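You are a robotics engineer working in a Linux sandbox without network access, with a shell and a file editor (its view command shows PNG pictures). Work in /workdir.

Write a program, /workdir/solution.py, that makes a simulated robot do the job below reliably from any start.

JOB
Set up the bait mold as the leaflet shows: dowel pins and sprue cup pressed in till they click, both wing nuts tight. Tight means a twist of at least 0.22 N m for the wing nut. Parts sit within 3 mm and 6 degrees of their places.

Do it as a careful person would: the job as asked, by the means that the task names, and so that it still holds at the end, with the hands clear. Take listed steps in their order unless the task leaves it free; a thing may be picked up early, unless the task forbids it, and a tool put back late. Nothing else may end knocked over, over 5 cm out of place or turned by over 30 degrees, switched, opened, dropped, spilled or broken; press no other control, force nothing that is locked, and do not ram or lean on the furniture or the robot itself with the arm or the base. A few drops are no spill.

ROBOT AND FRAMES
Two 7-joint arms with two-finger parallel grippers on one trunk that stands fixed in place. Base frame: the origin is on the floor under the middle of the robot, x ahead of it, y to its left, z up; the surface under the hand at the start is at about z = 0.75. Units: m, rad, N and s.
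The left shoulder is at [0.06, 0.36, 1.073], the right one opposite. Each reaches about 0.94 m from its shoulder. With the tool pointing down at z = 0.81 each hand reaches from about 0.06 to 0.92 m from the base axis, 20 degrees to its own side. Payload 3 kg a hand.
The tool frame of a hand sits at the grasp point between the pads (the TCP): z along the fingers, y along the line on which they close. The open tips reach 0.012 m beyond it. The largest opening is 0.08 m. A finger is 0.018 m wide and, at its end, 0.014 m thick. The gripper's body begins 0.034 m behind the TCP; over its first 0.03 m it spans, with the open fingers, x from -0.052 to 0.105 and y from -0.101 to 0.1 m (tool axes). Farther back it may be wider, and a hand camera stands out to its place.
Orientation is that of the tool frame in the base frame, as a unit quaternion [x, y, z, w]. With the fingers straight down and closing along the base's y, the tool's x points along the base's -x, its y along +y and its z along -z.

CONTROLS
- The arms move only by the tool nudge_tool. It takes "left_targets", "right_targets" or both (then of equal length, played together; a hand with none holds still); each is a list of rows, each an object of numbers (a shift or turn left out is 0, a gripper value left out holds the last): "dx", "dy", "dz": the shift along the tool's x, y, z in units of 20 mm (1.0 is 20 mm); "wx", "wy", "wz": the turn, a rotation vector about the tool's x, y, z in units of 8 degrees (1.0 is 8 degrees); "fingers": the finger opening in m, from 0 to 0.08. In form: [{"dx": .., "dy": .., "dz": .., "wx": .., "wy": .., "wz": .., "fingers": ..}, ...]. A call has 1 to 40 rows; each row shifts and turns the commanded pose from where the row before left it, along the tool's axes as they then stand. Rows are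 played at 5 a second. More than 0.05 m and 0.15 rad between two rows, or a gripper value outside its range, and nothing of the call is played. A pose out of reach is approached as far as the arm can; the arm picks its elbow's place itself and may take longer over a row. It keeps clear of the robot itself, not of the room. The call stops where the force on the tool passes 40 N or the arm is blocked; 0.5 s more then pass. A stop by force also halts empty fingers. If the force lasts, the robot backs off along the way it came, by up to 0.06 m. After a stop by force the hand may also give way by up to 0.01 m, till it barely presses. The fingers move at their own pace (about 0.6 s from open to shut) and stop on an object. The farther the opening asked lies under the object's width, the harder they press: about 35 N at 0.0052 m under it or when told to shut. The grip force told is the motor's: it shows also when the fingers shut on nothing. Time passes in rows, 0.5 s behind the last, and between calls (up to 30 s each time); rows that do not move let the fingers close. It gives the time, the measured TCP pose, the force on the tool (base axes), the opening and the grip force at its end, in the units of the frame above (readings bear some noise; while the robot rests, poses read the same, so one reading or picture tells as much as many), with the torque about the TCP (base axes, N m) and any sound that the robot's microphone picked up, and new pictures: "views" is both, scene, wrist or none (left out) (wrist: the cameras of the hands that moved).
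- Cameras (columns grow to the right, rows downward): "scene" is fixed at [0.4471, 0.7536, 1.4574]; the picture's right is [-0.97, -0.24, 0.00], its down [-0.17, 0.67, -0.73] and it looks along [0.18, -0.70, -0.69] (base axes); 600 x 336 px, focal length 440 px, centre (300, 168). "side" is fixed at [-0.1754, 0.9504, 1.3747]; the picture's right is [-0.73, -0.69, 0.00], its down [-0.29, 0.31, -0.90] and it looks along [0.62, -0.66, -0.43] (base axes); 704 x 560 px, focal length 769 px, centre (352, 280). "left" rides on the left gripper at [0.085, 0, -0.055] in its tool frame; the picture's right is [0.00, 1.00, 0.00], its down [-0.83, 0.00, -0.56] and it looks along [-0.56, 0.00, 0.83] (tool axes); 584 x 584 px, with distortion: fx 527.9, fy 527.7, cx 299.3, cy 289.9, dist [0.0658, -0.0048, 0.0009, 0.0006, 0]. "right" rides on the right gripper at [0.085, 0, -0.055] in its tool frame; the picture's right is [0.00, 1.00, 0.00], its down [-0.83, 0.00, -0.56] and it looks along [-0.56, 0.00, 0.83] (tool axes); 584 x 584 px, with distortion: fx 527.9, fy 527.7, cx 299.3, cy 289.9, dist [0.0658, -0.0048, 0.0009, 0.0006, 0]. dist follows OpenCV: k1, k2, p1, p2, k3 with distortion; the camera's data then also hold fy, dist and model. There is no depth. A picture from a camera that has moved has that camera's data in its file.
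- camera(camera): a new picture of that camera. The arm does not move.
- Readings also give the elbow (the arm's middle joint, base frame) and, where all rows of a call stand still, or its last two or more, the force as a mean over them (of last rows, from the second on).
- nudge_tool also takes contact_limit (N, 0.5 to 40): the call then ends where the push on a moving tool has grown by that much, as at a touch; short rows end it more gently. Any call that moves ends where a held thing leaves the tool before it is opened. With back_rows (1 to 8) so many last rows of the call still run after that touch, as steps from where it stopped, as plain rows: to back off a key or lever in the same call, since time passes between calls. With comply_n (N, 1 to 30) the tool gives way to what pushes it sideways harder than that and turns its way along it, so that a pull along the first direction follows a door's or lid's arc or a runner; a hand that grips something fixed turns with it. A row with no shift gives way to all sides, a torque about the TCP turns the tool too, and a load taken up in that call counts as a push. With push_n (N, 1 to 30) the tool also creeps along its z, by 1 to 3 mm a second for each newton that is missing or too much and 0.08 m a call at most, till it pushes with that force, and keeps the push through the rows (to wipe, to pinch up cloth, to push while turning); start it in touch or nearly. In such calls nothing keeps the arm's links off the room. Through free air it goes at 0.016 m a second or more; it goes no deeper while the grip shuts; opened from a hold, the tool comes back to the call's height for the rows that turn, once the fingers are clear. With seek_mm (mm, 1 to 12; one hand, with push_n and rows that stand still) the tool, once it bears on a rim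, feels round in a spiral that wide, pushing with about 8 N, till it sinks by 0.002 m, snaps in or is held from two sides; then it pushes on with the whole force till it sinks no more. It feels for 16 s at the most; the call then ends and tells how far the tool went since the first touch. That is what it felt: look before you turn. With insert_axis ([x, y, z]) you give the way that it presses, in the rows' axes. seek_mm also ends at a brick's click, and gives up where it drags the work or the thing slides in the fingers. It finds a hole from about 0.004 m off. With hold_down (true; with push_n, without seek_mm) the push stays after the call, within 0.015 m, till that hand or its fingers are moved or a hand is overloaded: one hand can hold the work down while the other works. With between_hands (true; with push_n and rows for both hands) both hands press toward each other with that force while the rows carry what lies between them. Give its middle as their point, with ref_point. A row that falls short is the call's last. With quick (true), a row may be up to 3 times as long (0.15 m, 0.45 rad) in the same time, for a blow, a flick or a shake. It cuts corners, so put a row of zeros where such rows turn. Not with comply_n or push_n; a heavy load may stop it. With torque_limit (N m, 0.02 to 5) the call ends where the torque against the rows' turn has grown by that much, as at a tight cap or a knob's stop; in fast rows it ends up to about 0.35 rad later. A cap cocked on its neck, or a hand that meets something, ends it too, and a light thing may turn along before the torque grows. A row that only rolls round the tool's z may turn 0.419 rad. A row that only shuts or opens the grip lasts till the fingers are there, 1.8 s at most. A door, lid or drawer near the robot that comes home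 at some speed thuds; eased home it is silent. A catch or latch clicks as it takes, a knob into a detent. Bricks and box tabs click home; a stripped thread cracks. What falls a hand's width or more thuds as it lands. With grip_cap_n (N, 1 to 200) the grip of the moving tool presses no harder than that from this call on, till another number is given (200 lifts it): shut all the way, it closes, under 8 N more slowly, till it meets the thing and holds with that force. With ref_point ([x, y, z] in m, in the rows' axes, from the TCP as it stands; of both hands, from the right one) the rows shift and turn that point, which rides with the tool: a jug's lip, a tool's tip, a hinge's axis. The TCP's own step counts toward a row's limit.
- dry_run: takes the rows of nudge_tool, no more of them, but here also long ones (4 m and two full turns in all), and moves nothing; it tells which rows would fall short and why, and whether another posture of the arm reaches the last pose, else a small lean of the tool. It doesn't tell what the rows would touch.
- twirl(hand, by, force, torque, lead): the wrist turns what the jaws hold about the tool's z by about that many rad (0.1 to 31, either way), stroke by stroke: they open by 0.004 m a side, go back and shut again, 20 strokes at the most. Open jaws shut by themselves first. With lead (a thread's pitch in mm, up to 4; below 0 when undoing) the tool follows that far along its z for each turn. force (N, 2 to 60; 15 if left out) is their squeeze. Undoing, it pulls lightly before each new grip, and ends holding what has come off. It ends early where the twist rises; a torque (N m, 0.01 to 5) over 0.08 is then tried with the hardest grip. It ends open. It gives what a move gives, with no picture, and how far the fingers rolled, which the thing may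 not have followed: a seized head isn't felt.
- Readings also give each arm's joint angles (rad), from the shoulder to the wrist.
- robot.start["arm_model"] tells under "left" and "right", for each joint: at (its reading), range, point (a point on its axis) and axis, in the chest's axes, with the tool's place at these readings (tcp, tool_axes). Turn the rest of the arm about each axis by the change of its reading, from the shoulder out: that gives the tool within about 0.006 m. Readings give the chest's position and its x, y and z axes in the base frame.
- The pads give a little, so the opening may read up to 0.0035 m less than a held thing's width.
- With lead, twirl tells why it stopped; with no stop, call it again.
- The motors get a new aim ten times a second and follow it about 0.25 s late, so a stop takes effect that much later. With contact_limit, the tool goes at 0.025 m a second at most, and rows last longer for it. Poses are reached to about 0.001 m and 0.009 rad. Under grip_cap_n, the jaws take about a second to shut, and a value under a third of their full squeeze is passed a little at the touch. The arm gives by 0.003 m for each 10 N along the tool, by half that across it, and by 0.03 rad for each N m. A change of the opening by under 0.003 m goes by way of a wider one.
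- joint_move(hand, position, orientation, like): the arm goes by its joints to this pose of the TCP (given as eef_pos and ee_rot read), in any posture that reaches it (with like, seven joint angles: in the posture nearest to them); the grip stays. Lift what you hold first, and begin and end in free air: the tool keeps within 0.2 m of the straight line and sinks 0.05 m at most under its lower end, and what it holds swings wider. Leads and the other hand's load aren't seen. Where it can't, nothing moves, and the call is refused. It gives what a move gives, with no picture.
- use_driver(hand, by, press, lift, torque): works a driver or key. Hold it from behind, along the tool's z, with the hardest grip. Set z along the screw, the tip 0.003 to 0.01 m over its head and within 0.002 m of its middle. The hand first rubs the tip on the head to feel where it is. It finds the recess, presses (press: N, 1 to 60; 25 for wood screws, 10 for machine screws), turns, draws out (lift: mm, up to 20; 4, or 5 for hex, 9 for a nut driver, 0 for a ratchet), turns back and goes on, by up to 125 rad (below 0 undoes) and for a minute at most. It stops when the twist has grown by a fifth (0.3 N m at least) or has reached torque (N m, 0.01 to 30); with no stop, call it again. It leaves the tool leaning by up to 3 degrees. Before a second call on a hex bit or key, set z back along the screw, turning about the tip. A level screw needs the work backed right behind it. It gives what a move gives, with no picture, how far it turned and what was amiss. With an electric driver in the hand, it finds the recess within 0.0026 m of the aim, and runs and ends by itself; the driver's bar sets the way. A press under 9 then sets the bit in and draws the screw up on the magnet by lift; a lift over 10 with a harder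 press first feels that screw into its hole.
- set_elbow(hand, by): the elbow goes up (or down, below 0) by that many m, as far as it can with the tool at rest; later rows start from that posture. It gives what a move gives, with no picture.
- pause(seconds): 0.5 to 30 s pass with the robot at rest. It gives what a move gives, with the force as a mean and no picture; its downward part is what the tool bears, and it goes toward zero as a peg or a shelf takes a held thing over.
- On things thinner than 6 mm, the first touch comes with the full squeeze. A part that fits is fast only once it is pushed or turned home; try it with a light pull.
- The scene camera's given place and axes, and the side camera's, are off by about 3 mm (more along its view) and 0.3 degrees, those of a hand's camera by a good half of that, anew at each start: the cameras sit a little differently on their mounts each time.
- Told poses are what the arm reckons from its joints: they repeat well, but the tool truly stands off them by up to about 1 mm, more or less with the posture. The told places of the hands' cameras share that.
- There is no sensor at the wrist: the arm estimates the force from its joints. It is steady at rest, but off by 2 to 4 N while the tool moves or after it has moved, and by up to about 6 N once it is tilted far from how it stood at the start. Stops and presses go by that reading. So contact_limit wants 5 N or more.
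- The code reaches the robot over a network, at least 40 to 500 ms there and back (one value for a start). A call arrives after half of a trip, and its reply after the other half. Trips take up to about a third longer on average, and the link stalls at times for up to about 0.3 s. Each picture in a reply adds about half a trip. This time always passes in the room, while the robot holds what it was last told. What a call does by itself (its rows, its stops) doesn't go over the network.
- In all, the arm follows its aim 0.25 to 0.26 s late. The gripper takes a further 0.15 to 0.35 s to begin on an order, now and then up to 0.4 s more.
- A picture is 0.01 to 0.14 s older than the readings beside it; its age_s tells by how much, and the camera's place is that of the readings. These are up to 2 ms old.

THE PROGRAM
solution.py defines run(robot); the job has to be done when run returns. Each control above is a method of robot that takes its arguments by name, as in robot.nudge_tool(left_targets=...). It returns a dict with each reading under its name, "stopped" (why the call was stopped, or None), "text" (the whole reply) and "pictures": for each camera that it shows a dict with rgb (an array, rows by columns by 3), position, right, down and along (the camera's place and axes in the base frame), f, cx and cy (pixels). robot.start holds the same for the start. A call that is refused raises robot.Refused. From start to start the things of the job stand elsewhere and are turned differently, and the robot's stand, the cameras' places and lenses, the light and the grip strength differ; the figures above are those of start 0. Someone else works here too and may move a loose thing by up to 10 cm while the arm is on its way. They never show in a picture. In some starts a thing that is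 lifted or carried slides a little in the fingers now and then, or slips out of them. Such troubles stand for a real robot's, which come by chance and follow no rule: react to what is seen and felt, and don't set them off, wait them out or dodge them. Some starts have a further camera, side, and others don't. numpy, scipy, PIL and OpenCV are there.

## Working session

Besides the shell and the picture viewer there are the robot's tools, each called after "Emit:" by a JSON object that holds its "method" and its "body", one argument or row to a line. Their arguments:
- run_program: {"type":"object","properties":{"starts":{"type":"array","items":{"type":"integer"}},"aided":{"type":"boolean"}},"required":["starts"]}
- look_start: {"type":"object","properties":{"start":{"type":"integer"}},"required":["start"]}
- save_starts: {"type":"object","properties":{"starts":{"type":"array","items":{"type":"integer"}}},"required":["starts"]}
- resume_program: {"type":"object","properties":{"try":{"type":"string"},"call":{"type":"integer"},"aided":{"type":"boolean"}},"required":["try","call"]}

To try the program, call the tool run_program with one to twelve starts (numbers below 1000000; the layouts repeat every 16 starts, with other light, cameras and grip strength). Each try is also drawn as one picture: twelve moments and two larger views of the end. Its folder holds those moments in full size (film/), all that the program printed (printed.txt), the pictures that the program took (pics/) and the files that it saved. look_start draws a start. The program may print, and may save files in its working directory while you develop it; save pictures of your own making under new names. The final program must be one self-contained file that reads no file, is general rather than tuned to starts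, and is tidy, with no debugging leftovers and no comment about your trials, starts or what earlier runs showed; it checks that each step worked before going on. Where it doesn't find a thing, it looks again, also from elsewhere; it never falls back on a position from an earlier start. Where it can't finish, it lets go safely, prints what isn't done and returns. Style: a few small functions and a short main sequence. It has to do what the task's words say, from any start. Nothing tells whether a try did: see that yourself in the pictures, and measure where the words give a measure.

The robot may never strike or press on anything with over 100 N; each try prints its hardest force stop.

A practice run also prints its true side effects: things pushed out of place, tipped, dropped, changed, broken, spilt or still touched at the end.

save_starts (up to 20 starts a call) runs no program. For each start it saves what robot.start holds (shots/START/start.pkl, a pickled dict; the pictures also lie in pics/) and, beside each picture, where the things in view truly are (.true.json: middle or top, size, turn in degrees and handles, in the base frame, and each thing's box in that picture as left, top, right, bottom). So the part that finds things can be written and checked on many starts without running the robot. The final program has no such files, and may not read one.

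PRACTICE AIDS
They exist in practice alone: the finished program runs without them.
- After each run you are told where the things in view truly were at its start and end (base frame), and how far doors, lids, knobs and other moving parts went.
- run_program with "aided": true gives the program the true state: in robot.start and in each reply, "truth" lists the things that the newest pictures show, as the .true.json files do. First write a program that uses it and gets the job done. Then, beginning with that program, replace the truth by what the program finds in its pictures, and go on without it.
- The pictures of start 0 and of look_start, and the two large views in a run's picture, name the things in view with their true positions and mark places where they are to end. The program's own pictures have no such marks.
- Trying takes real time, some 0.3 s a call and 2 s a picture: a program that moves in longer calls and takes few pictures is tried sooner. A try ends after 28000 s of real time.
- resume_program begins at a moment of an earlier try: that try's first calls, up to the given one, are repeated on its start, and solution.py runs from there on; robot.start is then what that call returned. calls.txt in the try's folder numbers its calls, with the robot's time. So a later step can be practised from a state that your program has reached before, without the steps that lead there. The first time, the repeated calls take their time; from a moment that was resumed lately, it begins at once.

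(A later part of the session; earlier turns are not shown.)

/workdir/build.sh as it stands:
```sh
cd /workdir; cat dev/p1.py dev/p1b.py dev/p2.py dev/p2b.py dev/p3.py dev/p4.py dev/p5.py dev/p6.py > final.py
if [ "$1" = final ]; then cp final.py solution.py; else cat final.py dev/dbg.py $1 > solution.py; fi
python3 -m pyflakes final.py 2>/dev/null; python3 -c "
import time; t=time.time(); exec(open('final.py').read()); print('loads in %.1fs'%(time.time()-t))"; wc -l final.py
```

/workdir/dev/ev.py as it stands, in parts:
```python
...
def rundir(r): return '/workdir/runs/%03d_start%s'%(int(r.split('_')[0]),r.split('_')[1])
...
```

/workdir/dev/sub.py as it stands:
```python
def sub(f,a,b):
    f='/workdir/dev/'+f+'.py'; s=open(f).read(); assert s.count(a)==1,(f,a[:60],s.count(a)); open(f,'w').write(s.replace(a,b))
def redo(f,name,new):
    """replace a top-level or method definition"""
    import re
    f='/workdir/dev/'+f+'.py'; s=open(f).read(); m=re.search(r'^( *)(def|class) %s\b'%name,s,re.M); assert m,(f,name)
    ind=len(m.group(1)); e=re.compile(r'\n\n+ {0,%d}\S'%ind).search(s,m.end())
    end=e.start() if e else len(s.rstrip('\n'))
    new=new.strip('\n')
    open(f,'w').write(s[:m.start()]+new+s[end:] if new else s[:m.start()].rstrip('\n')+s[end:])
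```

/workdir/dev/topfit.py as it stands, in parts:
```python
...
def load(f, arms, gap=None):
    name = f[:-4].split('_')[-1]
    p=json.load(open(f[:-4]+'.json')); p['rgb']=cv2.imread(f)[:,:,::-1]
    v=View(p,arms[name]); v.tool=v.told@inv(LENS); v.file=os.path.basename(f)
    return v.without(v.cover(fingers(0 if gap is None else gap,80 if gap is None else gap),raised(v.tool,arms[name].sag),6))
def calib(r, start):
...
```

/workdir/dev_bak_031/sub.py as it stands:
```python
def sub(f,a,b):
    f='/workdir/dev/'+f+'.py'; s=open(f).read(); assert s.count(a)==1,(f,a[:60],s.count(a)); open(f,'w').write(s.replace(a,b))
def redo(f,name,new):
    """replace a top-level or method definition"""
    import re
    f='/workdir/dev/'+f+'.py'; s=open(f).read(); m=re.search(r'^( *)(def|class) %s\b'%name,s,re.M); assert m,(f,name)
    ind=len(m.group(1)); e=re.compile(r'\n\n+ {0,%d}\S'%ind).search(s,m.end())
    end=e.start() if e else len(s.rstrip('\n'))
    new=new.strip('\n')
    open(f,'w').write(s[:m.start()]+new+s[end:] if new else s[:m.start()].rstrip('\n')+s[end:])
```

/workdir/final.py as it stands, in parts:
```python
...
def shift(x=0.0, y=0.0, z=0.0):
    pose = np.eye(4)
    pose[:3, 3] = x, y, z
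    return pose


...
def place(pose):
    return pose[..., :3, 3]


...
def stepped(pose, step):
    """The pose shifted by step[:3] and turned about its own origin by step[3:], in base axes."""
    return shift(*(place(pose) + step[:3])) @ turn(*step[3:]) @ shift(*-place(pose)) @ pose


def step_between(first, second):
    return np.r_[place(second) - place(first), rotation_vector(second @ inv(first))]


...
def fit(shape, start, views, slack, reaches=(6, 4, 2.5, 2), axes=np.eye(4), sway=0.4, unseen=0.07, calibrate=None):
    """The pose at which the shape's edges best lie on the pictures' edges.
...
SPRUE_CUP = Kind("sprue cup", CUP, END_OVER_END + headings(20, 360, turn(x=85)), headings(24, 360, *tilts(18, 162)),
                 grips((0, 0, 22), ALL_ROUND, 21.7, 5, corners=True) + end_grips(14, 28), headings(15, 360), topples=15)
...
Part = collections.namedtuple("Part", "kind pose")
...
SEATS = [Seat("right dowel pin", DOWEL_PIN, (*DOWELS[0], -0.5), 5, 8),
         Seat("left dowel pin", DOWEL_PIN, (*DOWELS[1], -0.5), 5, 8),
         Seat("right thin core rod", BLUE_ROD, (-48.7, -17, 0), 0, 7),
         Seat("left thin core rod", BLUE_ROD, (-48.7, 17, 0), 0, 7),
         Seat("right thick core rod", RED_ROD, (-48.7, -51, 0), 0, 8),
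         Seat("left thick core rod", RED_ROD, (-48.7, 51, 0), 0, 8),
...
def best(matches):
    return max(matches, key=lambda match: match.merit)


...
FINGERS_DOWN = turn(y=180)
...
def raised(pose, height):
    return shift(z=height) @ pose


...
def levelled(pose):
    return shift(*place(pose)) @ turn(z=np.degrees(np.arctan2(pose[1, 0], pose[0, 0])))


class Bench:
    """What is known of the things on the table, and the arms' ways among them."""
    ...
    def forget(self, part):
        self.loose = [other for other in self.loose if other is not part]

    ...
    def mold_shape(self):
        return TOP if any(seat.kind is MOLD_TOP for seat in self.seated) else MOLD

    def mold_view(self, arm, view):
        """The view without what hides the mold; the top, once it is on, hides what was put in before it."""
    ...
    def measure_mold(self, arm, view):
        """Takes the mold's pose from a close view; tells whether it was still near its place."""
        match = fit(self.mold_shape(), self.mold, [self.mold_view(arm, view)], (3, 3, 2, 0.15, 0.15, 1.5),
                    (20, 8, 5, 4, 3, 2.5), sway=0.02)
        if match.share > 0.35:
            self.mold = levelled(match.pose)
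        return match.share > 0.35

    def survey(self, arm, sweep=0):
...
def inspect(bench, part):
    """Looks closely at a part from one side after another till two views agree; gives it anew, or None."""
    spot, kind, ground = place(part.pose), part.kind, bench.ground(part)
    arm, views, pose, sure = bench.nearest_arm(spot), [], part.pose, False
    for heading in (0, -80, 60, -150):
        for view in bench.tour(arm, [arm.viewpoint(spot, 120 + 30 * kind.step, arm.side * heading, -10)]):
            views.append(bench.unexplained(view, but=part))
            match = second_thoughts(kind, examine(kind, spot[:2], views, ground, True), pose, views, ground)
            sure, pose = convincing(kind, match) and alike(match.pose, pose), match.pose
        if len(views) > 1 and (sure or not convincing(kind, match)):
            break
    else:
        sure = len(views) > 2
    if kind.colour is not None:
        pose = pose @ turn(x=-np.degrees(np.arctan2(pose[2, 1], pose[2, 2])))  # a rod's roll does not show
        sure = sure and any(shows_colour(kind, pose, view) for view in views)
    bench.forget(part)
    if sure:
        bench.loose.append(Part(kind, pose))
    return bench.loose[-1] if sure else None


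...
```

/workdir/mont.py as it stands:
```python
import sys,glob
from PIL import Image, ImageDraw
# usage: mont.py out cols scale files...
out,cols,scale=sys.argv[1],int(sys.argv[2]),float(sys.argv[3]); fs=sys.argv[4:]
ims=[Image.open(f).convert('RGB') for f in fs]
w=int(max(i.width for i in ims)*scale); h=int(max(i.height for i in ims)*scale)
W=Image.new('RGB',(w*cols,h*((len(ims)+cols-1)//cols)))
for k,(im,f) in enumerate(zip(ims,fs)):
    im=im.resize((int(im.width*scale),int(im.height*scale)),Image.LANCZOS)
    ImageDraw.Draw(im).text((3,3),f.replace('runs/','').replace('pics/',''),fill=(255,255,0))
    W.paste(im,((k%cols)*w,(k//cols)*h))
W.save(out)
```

```bash
cd /workdir && P=runs/037_start133/pics; python3 mont.py v/a.png 6 0.5 $(for n in 340 345 358 361 363 366 381 382 383 384 386 387 416 417 418 419 420 421 432 436 437 450 453 454 467 470 472 481 484 488; do ls $P/${n}_*.png; done)
```

```text
(no output)
```

View /workdir/v/a.png

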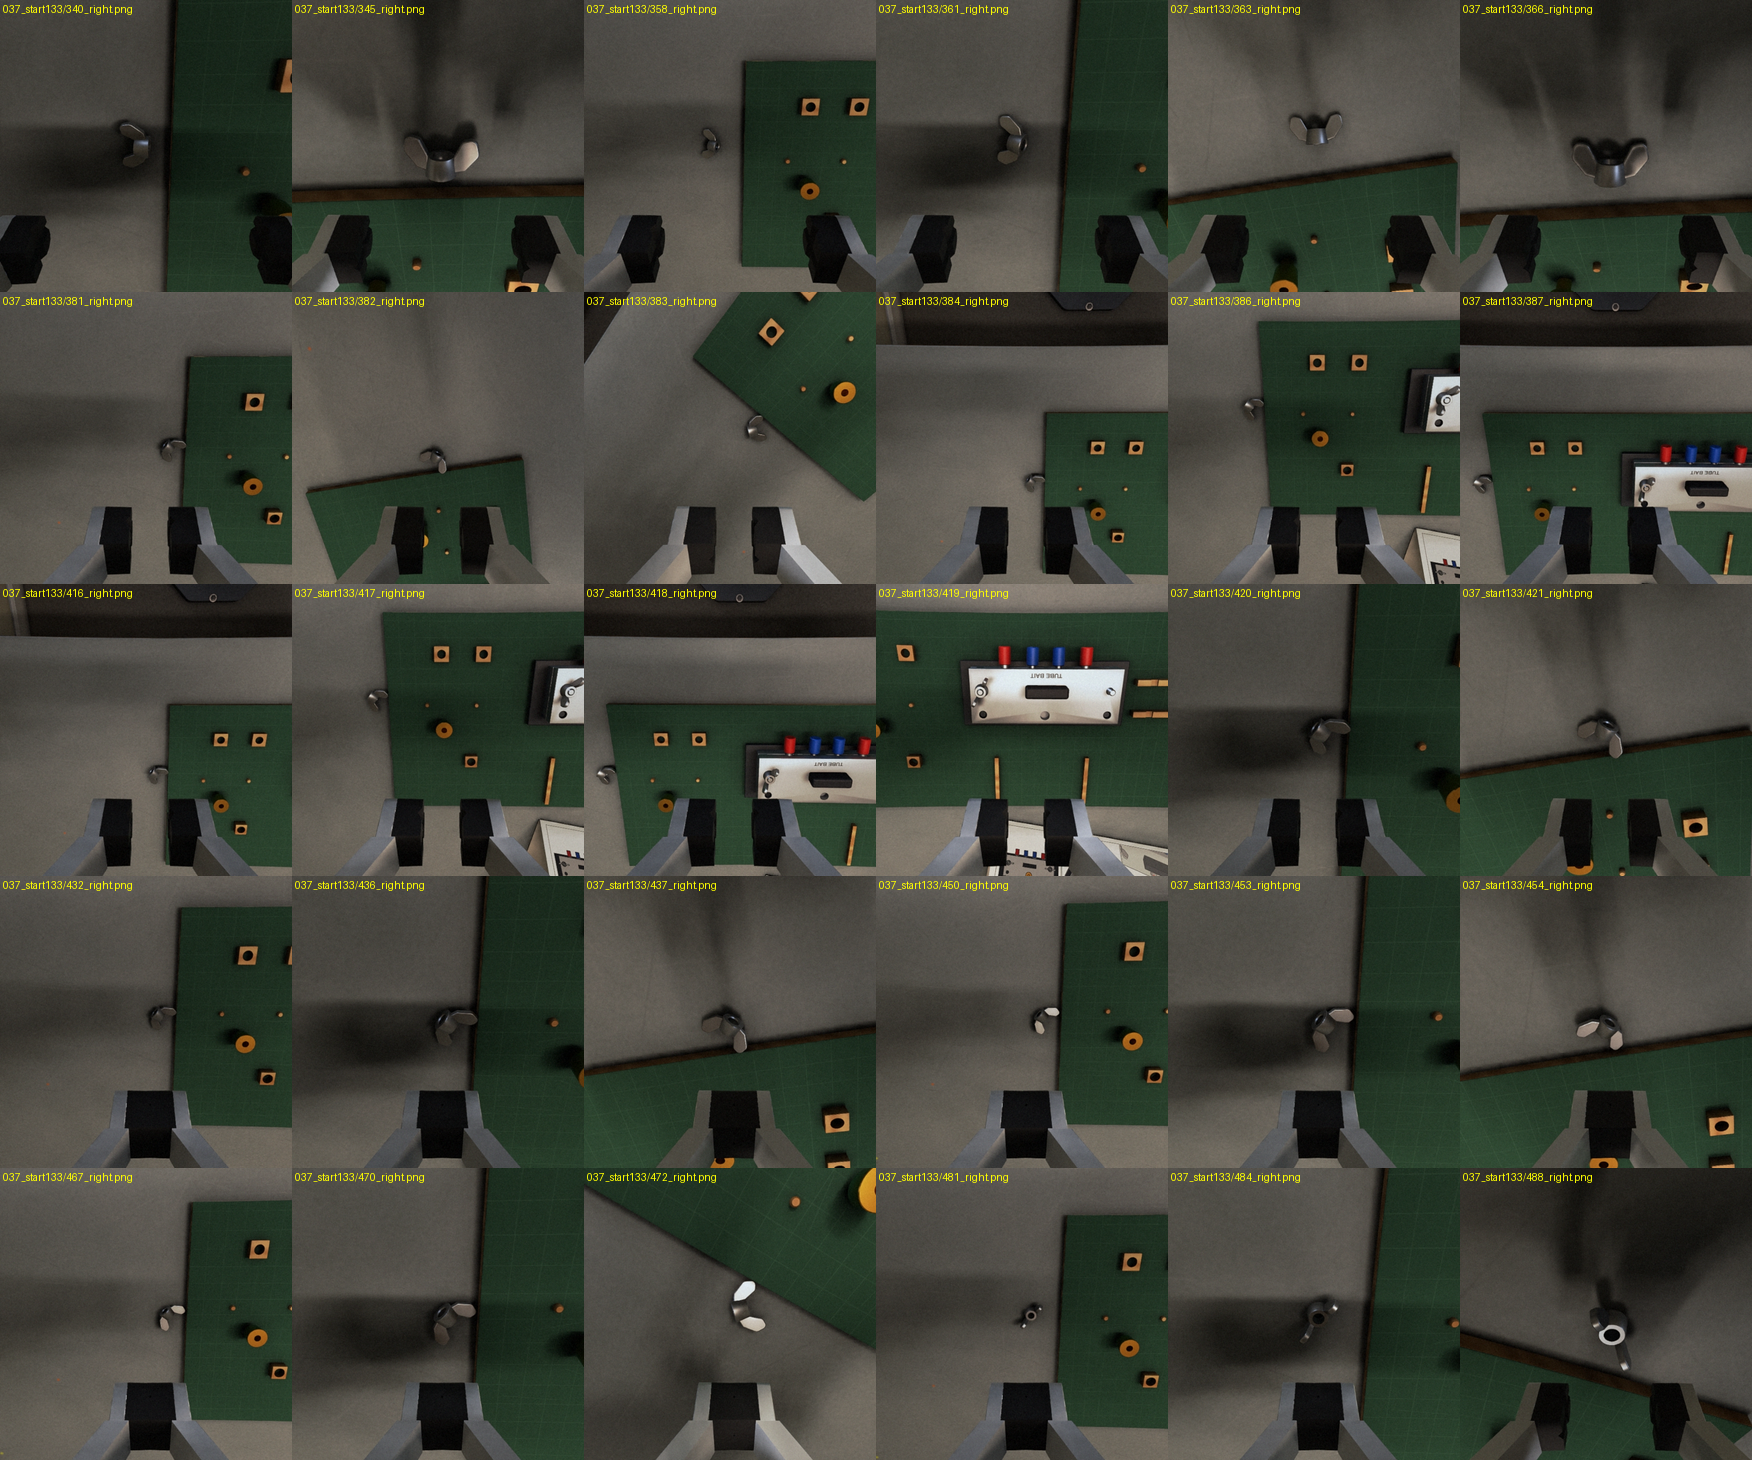

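```bash
cd /workdir && cp -r dev dev_bak_037 && python3 - <<'E'
exec(open('dev/sub.py').read())
sub('p4','''        """Takes the mold's pose from a close view; tells whether it was still near its place."""
        match = fit(self.mold_shape(), self.mold, [self.mold_view(arm, view)], (3, 3, 2, 0.15, 0.15, 1.5),
                    (20, 8, 5, 4, 3, 2.5), sway=0.02)
        if match.share > 0.35:
            self.mold = levelled(match.pose)
        return match.share > 0.35
''','''        """Takes from a close view how the mold stands on the board; tells whether it was still near its place."""
        start, views = raised(self.mold, self.board[2, 3] - self.mold[2, 3]), [self.mold_view(arm, view)]
        match = best(fit(self.mold_shape(), start @ shift(y=along), views, (3, 3, 0.1, 0.1, 0.1, 1.5),
                         (20, 8, 5, 4, 3, 2.5), sway=0.02) for along in (0, -3, 3))
        if match.share > 0.3:
            self.mold = levelled(match.pose)
        return match.share > 0.3
''')
sub('p6','''    bench.forget(part)
    arm.load, arm.origin =''','''    bench.forget(part)
    bench.decoys = []
    arm.load, arm.origin =''')
E
bash build.sh final; awk 'length>120' final.py; diff dev/final_036.py final.py
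cat > dev/topfit5.py <<'E'
exec(open('/workdir/dev/topfit.py').read().split("if __name__")[0])
r='37_132'; arms,mold,out=calib(r,shift(688,-100,786))
b=Bench.__new__(Bench); b.board=mold.copy(); b.loose=[]; b.seated={s:shift(*s.spot) for s in SEATS[:9]}
b.mold=stepped(mold,[-2.5,-1.7,4.5,0,0,0])
for n,gap in ((484,21),(496,26),(522,21),(536,26),(563,21),(575,26),(636,21),(649,26),(733,21),(744,26)):
    v=load(glob.glob(rundir(r)+'/pics/%03d_*.png'%n)[0],arms,gap); arm=types.SimpleNamespace(load=None,pose=v.tool)
    b.seated.pop(SEATS[9],0)
    if gap==21: arm.load=Part(SPRUE_CUP,inv(shift(0,0,27)@FINGERS_DOWN))
    else: b.seated[SEATS[9]]=shift(24,0,7)
    t=time.time(); ok=b.measure_mold(arm,v); print(n,ok,step_between(mold,b.mold),'%.1fs'%(time.time()-t))
E
python3 dev/topfit5.py
```

```text
loads in 1.5s
1630 final.py
1010,1013c1010,1014
<         """Takes the mold's pose from a close view; tells whether it was still near its place."""
<         match = fit(self.mold_shape(), self.mold, [self.mold_view(arm, view)], (3, 3, 2, 0.15, 0.15, 1.5),
<                     (20, 8, 5, 4, 3, 2.5), sway=0.02)
<         if match.share > 0.35:
---
>         """Takes from a close view how the mold stands on the board; tells whether it was still near its place."""
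>         start, views = raised(self.mold, self.board[2, 3] - self.mold[2, 3]), [self.mold_view(arm, view)]
>         match = best(fit(self.mold_shape(), start @ shift(y=along), views, (3, 3, 0.1, 0.1, 0.1, 1.5),
>                          (20, 8, 5, 4, 3, 2.5), sway=0.02) for along in (0, -3, 3))
>         if match.share > 0.3:
1015c1016
<         return match.share > 0.35
---
>         return match.share > 0.3
1328a1330
>     bench.decoys = []
484 True [-0.94 -0.5   0.07  0.    0.   -0.03] 0.1s
496 True [-0.73  0.07 -0.14  0.    0.   -0.16] 0.1s
522 True [-1.13 -0.64 -0.07  0.    0.   -0.03] 0.1s
536 True [-0.7  -0.37 -0.12  0.    0.   -0.15] 0.1s
563 True [-1.02 -0.49 -0.    0.    0.    0.08] 0.1s
575 True [-0.92 -0.2  -0.25  0.    0.   -0.14] 0.1s
636 True [-0.96 -0.85 -0.    0.    0.    0.03] 0.1s
649 True [-0.91 -0.42 -0.25  0.    0.   -0.19] 0.1s
733 True [-0.79 -0.7  -0.02  0.    0.   -0.1 ] 0.1s
744 True [-0.65 -0.38 -0.17  0.    0.   -0.19] 0.1s
```

Emit:
{"method": "run_program", "body": {
  "starts": [140,141,142,143,144,145,146,148],
  "aided": false
}}

```text
start 140: the program ran to its end; ended at 889 s after 417 calls; force stops 0; side effects: none; picture: runs/038_start140/film.png
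truly, at the start (base frame, m): thick core rod middle [0.638, 0.284, 0.777], turned -90.0 degrees; thin core rod middle [0.638, 0.328, 0.776], turned -90.0 degrees; thin core rod middle [0.638, 0.196, 0.776], turned -90.0 degrees; thick core rod middle [0.638, 0.24, 0.777], turned -90.0 degrees; mold top middle [0.804, 0.136, 0.781], turned -90.0 degrees; dowel pin middle [0.786, -0.11, 0.772], turned 120.0 degrees; dowel pin middle [0.514, 0.118, 0.762], turned -51.0 degrees; wing nut middle [0.817, -0.167, 0.771], turned 42.0 degrees; wing nut middle [0.525, 0.005, 0.763], turned -166.0 degrees; sprue cup middle [0.517, -0.101, 0.764], turned 167.0 degrees; bait mold middle [0.641, 0.05, 0.786], turned -90.0 degrees; mold work board middle [0.683, 0.05, 0.762], turned -90.0 degrees; leaflet middle [0.973, 0.064, 0.883], turned -86.0 degrees
truly, at the end (base frame, m): thick core rod middle [0.618, -0.002, 0.786], turned -90.0 degrees; thin core rod middle [0.618, 0.066, 0.786], turned -89.0 degrees; thin core rod middle [0.618, 0.033, 0.786], turned -91.0 degrees; thick core rod middle [0.618, 0.1, 0.786], turned -90.0 degrees; mold top middle [0.638, 0.049, 0.804], turned -90.0 degrees; dowel pin middle [0.661, -0.031, 0.785], turned 161.0 degrees; dowel pin middle [0.661, 0.129, 0.785], turned -27.0 degrees; wing nut middle [0.63, 0.129, 0.811], turned 6.0 degrees; wing nut middle [0.63, -0.031, 0.811], turned 153.0 degrees; sprue cup middle [0.662, 0.049, 0.804], turned 91.0 degrees
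The mold is set up.

start 141: the program ran to its end; ended at 871 s after 423 calls; force stops 0; side effects: none; picture: runs/038_start141/film.png
truly, at the start (base frame, m): thick core rod middle [0.538, 0.284, 0.777], turned -90.0 degrees; thin core rod middle [0.538, 0.328, 0.776], turned -90.0 degrees; thin core rod middle [0.538, 0.196, 0.776], turned -90.0 degrees; thick core rod middle [0.538, 0.24, 0.777], turned -90.0 degrees; mold top middle [0.657, 0.11, 0.786], turned 77.0 degrees; dowel pin middle [0.5, -0.084, 0.772], turned 135.0 degrees; dowel pin middle [0.496, -0.247, 0.772], turned 88.0 degrees; wing nut middle [0.424, -0.181, 0.761], turned -71.0 degrees; wing nut middle [0.407, 0.02, 0.761], turned -90.0 degrees; sprue cup middle [0.444, 0.137, 0.774], turned -109.0 degrees; bait mold middle [0.541, 0.05, 0.786], turned -90.0 degrees; mold work board middle [0.583, 0.05, 0.762], turned -90.0 degrees
truly, at the end (base frame, m): thick core rod middle [0.518, 0.101, 0.786], turned -90.0 degrees; thin core rod middle [0.518, 0.066, 0.786], turned -90.0 degrees; thin core rod middle [0.518, 0.033, 0.786], turned -91.0 degrees; thick core rod middle [0.518, -0.001, 0.786], turned -90.0 degrees; mold top middle [0.537, 0.05, 0.804], turned -90.0 degrees; dowel pin middle [0.56, -0.03, 0.785], turned 154.0 degrees; dowel pin middle [0.561, 0.13, 0.785], turned 116.0 degrees; wing nut middle [0.53, 0.13, 0.811], turned -33.0 degrees; wing nut middle [0.529, -0.03, 0.811], turned 139.0 degrees; sprue cup middle [0.561, 0.05, 0.804], turned -89.0 degrees
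The mold is set up.

start 142: the program ran to its end; ended at 801 s after 386 calls; force stops 0; side effects: none; picture: runs/038_start142/film.png
truly, at the start (base frame, m): thick core rod middle [0.588, 0.134, 0.777], turned -90.0 degrees; thin core rod middle [0.588, 0.178, 0.776], turned -90.0 degrees; thin core rod middle [0.588, 0.046, 0.776], turned -90.0 degrees; thick core rod middle [0.588, 0.09, 0.777], turned -90.0 degrees; mold top middle [0.728, -0.1, 0.786], turned -90.0 degrees; dowel pin middle [0.45, -0.212, 0.762], turned -47.0 degrees; dowel pin middle [0.708, -0.243, 0.772], turned -98.0 degrees; wing nut middle [0.5, -0.209, 0.771], turned -89.0 degrees; wing nut middle [0.657, -0.434, 0.761], turned -9.0 degrees; sprue cup middle [0.446, -0.071, 0.764], turned -178.0 degrees; bait mold middle [0.591, -0.1, 0.786], turned -90.0 degrees; mold work board middle [0.633, -0.1, 0.762], turned -90.0 degrees; leaflet middle [0.959, -0.125, 0.883], turned -87.0 degrees
truly, at the end (base frame, m): thick core rod middle [0.568, -0.048, 0.786], turned -90.0 degrees; thin core rod middle [0.568, -0.082, 0.786], turned -89.0 degrees; thin core rod middle [0.568, -0.116, 0.786], turned -91.0 degrees; thick core rod middle [0.567, -0.15, 0.786], turned -90.0 degrees; mold top middle [0.588, -0.099, 0.804], turned -90.0 degrees; dowel pin middle [0.611, -0.019, 0.785], turned -43.0 degrees; dowel pin middle [0.61, -0.179, 0.785], turned -66.0 degrees; wing nut middle [0.579, -0.179, 0.811], turned -71.0 degrees; wing nut middle [0.58, -0.019, 0.811], turned -55.0 degrees; sprue cup middle [0.612, -0.099, 0.804], turned 87.0 degrees
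The mold is set up.

start 143: the program ran to its end; ended at 863 s after 421 calls; force stops 0; side effects: none; picture: runs/038_start143/film.png
truly, at the start (base frame, m): thick core rod middle [0.638, 0.234, 0.777], turned -90.0 degrees; thin core rod middle [0.638, 0.278, 0.776], turned -90.0 degrees; thin core rod middle [0.638, 0.146, 0.776], turned -90.0 degrees; thick core rod middle [0.638, 0.19, 0.777], turned -90.0 degrees; mold top middle [0.795, 0.109, 0.784], turned 84.0 degrees; dowel pin middle [0.825, -0.182, 0.772], turned -117.0 degrees; dowel pin middle [0.714, -0.248, 0.772], turned -121.0 degrees; wing nut middle [0.747, -0.132, 0.771], turned 100.0 degrees; wing nut middle [0.544, -0.163, 0.771], turned -19.0 degrees; sprue cup middle [0.598, -0.285, 0.774], turned -79.0 degrees; bait mold middle [0.641, 0.0, 0.786], turned -90.0 degrees; mold work board middle [0.683, 0.0, 0.762], turned -90.0 degrees
truly, at the end (base frame, m): thick core rod middle [0.619, 0.05, 0.786], turned -90.0 degrees; thin core rod middle [0.619, 0.017, 0.786], turned -89.0 degrees; thin core rod middle [0.619, -0.018, 0.786], turned -90.0 degrees; thick core rod middle [0.619, -0.052, 0.786], turned -90.0 degrees; mold top middle [0.638, -0.001, 0.804], turned -90.0 degrees; dowel pin middle [0.661, 0.08, 0.785], turned -84.0 degrees; dowel pin middle [0.661, -0.08, 0.785], turned -107.0 degrees; wing nut middle [0.63, 0.08, 0.811], turned 28.0 degrees; wing nut middle [0.63, -0.08, 0.811], turned 30.0 degrees; sprue cup middle [0.662, -0.001, 0.804], turned -145.0 degrees
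The mold is set up.

start 144: the program ran to its end; ended at 878 s after 445 calls; force stops 0; side effects: none; picture: runs/038_start144/film.png
truly, at the start (base frame, m): thick core rod middle [0.588, 0.334, 0.777], turned -90.0 degrees; thin core rod middle [0.588, 0.378, 0.776], turned -90.0 degrees; thin core rod middle [0.588, 0.246, 0.776], turned -90.0 degrees; thick core rod middle [0.588, 0.29, 0.777], turned -90.0 degrees; mold top middle [0.717, 0.185, 0.784], turned -93.0 degrees; dowel pin middle [0.452, 0.081, 0.762], turned -112.0 degrees; dowel pin middle [0.5, 0.166, 0.772], turned 58.0 degrees; wing nut middle [0.642, -0.192, 0.771], turned 90.0 degrees; wing nut middle [0.476, -0.103, 0.761], turned 122.0 degrees; sprue cup middle [0.749, -0.108, 0.774], turned 132.0 degrees; bait mold middle [0.591, 0.1, 0.786], turned -90.0 degrees; mold work board middle [0.633, 0.1, 0.762], turned -90.0 degrees
truly, at the end (base frame, m): thick core rod middle [0.568, 0.151, 0.786], turned -91.0 degrees; thin core rod middle [0.568, 0.117, 0.786], turned -90.0 degrees; thin core rod middle [0.567, 0.083, 0.786], turned -90.0 degrees; thick core rod middle [0.567, 0.049, 0.786], turned -91.0 degrees; mold top middle [0.588, 0.1, 0.804], turned -91.0 degrees; dowel pin middle [0.61, 0.02, 0.785], turned -104.0 degrees; dowel pin middle [0.611, 0.18, 0.785], turned 56.0 degrees; wing nut middle [0.58, 0.18, 0.811], turned 48.0 degrees; wing nut middle [0.579, 0.02, 0.811], turned 126.0 degrees; sprue cup middle [0.612, 0.1, 0.804], turned 53.0 degrees
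sprue cup: the sprue cup slipped out of the fingers
The mold is set up.

start 145: the program ran to its end; ended at 1038 s after 469 calls; force stops 0; side effects: none; picture: runs/038_start145/film.png
truly, at the start (base frame, m): thick core rod middle [0.688, 0.134, 0.777], turned -90.0 degrees; thin core rod middle [0.688, 0.178, 0.776], turned -90.0 degrees; thin core rod middle [0.688, 0.046, 0.776], turned -90.0 degrees; thick core rod middle [0.688, 0.09, 0.777], turned -90.0 degrees; mold top middle [0.828, -0.1, 0.786], turned -90.0 degrees; dowel pin middle [0.613, -0.291, 0.772], turned -112.0 degrees; dowel pin middle [0.789, -0.376, 0.772], turned 75.0 degrees; wing nut middle [0.566, -0.052, 0.757], turned 108.0 degrees; wing nut middle [0.569, -0.153, 0.761], turned 87.0 degrees; sprue cup middle [0.579, -0.083, 0.764], turned -143.0 degrees; bait mold middle [0.691, -0.1, 0.786], turned -90.0 degrees; mold work board middle [0.733, -0.1, 0.762], turned -90.0 degrees
truly, at the end (base frame, m): thick core rod middle [0.668, -0.048, 0.786], turned -91.0 degrees; thin core rod middle [0.668, -0.082, 0.786], turned -90.0 degrees; thin core rod middle [0.668, -0.116, 0.786], turned -91.0 degrees; thick core rod middle [0.668, -0.15, 0.786], turned -91.0 degrees; mold top middle [0.688, -0.099, 0.804], turned -91.0 degrees; dowel pin middle [0.711, -0.179, 0.786], turned -78.0 degrees; dowel pin middle [0.711, -0.019, 0.786], turned 105.0 degrees; wing nut middle [0.68, -0.019, 0.811], turned 75.0 degrees; wing nut middle [0.68, -0.179, 0.811], turned 110.0 degrees; sprue cup middle [0.712, -0.099, 0.804], turned 156.0 degrees
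mold top: the mold top slipped out of the fingers
The mold is set up.

start 146: the program ran to its end; ended at 1104 s after 434 calls; force stops 0; side effects: none; picture: runs/038_start146/film.png
truly, at the start (base frame, m): thick core rod middle [0.638, 0.284, 0.777], turned -90.0 degrees; thin core rod middle [0.638, 0.328, 0.776], turned -90.0 degrees; thin core rod middle [0.638, 0.196, 0.776], turned -90.0 degrees; thick core rod middle [0.638, 0.24, 0.777], turned -90.0 degrees; mold top middle [0.778, 0.05, 0.786], turned -90.0 degrees; dowel pin middle [0.822, -0.168, 0.772], turned -101.0 degrees; dowel pin middle [0.759, -0.243, 0.772], turned 115.0 degrees; wing nut middle [0.547, 0.109, 0.771], turned 35.0 degrees; wing nut middle [0.678, -0.27, 0.761], turned 27.0 degrees; sprue cup middle [0.566, 0.064, 0.774], turned 106.0 degrees; bait mold middle [0.641, 0.05, 0.786], turned -90.0 degrees; mold work board middle [0.683, 0.05, 0.762], turned -90.0 degrees; leaflet middle [0.996, 0.1, 0.883], turned -101.0 degrees
truly, at the end (base frame, m): thick core rod middle [0.619, 0.101, 0.786], turned -90.0 degrees; thin core rod middle [0.619, 0.067, 0.786], turned -89.0 degrees; thin core rod middle [0.619, 0.033, 0.786], turned -91.0 degrees; thick core rod middle [0.619, 0.0, 0.786], turned -90.0 degrees; mold top middle [0.638, 0.05, 0.804], turned -90.0 degrees; dowel pin middle [0.661, -0.03, 0.785], turned -42.0 degrees; dowel pin middle [0.661, 0.13, 0.785], turned 178.0 degrees; wing nut middle [0.63, -0.03, 0.811], turned -23.0 degrees; wing nut middle [0.63, 0.13, 0.811], turned -42.0 degrees; sprue cup middle [0.662, 0.05, 0.804], turned 172.0 degrees
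left thin core rod: the sprue cup slipped out of the fingers
The mold is set up.

start 148: the program ran to its end; ended at 1102 s after 506 calls; force stops 0; side effects: none; picture: runs/038_start148/film.png
truly, at the start (base frame, m): thick core rod middle [0.688, 0.134, 0.777], turned -90.0 degrees; thin core rod middle [0.688, 0.178, 0.776], turned -90.0 degrees; thin core rod middle [0.688, 0.046, 0.776], turned -90.0 degrees; thick core rod middle [0.688, 0.09, 0.777], turned -90.0 degrees; mold top middle [0.849, -0.053, 0.784], turned -91.0 degrees; dowel pin middle [0.716, -0.423, 0.762], turned -122.0 degrees; dowel pin middle [0.572, -0.065, 0.762], turned 156.0 degrees; wing nut middle [0.559, -0.379, 0.757], turned 93.0 degrees; wing nut middle [0.819, -0.269, 0.771], turned 137.0 degrees; sprue cup middle [0.788, -0.365, 0.774], turned 98.0 degrees; bait mold middle [0.691, -0.1, 0.786], turned -90.0 degrees
truly, at the end (base frame, m): thick core rod middle [0.668, -0.049, 0.786], turned -90.0 degrees; thin core rod middle [0.669, -0.083, 0.786], turned -89.0 degrees; thin core rod middle [0.668, -0.117, 0.786], turned -91.0 degrees; thick core rod middle [0.668, -0.151, 0.786], turned -89.0 degrees; mold top middle [0.688, -0.1, 0.804], turned -90.0 degrees; dowel pin middle [0.711, -0.02, 0.786], turned -106.0 degrees; dowel pin middle [0.711, -0.18, 0.785], turned 146.0 degrees; wing nut middle [0.68, -0.02, 0.811], turned -88.0 degrees; wing nut middle [0.68, -0.18, 0.811], turned 102.0 degrees; sprue cup middle [0.712, -0.1, 0.804], turned 53.0 degrees
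mold top: the mold top slipped out of the fingers
left wing nut: the wing nut slipped out of the fingers
The mold is set up.
```

```bash
cd /workdir; cp solution.py dev/final_038.py; for r in 036_start128 038_start144; do ls runs/$r/pics | grep png | tail -13 | tr '\n' ' '; echo; done; ls runs/038_start146/pics | grep png | sed -n '36,56p' | tr '\n' ' '; echo;  ls runs/038_start145/pics | grep png | sed -n '50,68p' | tr '\n' ' '; echo;  ls runs/038_start148/pics | grep png | sed -n '50,68p' | tr '\n' ' '
```

```text
412_right.png 413_right.png 414_right.png 417_right.png 430_right.png 434_left.png 435_left.png 436_left.png 437_left.png 439_left.png 442_left.png 452_left.png 463_left.png 
369_right.png 435_right.png 436_right.png 437_right.png 440_right.png 455_right.png 456_right.png 457_right.png 458_right.png 459_right.png 462_right.png 475_right.png 486_right.png 
150_left.png 151_left.png 153_left.png 156_left.png 157_left.png 161_left.png 176_left.png 177_left.png 178_left.png 180_left.png 181_left.png 184_left.png 193_left.png 205_left.png 206_left.png 207_left.png 210_left.png 218_left.png 224_left.png 226_left.png 227_left.png 
198_left.png 210_left.png 212_right.png 214_right.png 217_right.png 218_right.png 225_right.png 228_right.png 229_right.png 230_right.png 231_right.png 233_right.png 236_right.png 237_right.png 250_right.png 264_right.png 265_right.png 266_right.png 267_right.png 
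221_left.png 233_left.png 234_left.png 235_left.png 240_right.png 241_right.png 253_right.png 257_right.png 258_right.png 259_right.png 260_right.png 261_right.png 265_right.png 266_right.png 278_right.png 290_right.png 291_right.png 292_right.png 294_right.png 
```

```bash
cd /workdir && A=runs/036_start128/pics; B=runs/038_start144/pics; C=runs/038_start146/pics; D=runs/038_start145/pics; E=runs/038_start148/pics; python3 mont.py v/a.png 5 0.55 $A/413_*.png $A/417_*.png $A/430_*.png $A/434_*.png $A/437_*.png $B/436_*.png $B/440_*.png $B/455_*.png $B/458_*.png $B/475_*.png $C/156_*.png $C/161_*.png $C/176_*.png $C/180_*.png $C/184_*.png $D/214_*.png $D/218_*.png $D/225_*.png $D/228_*.png $D/231_*.png $E/235_*.png $E/241_*.png $E/253_*.png $E/257_*.png $E/260_*.png
```

```text
(no output)
```

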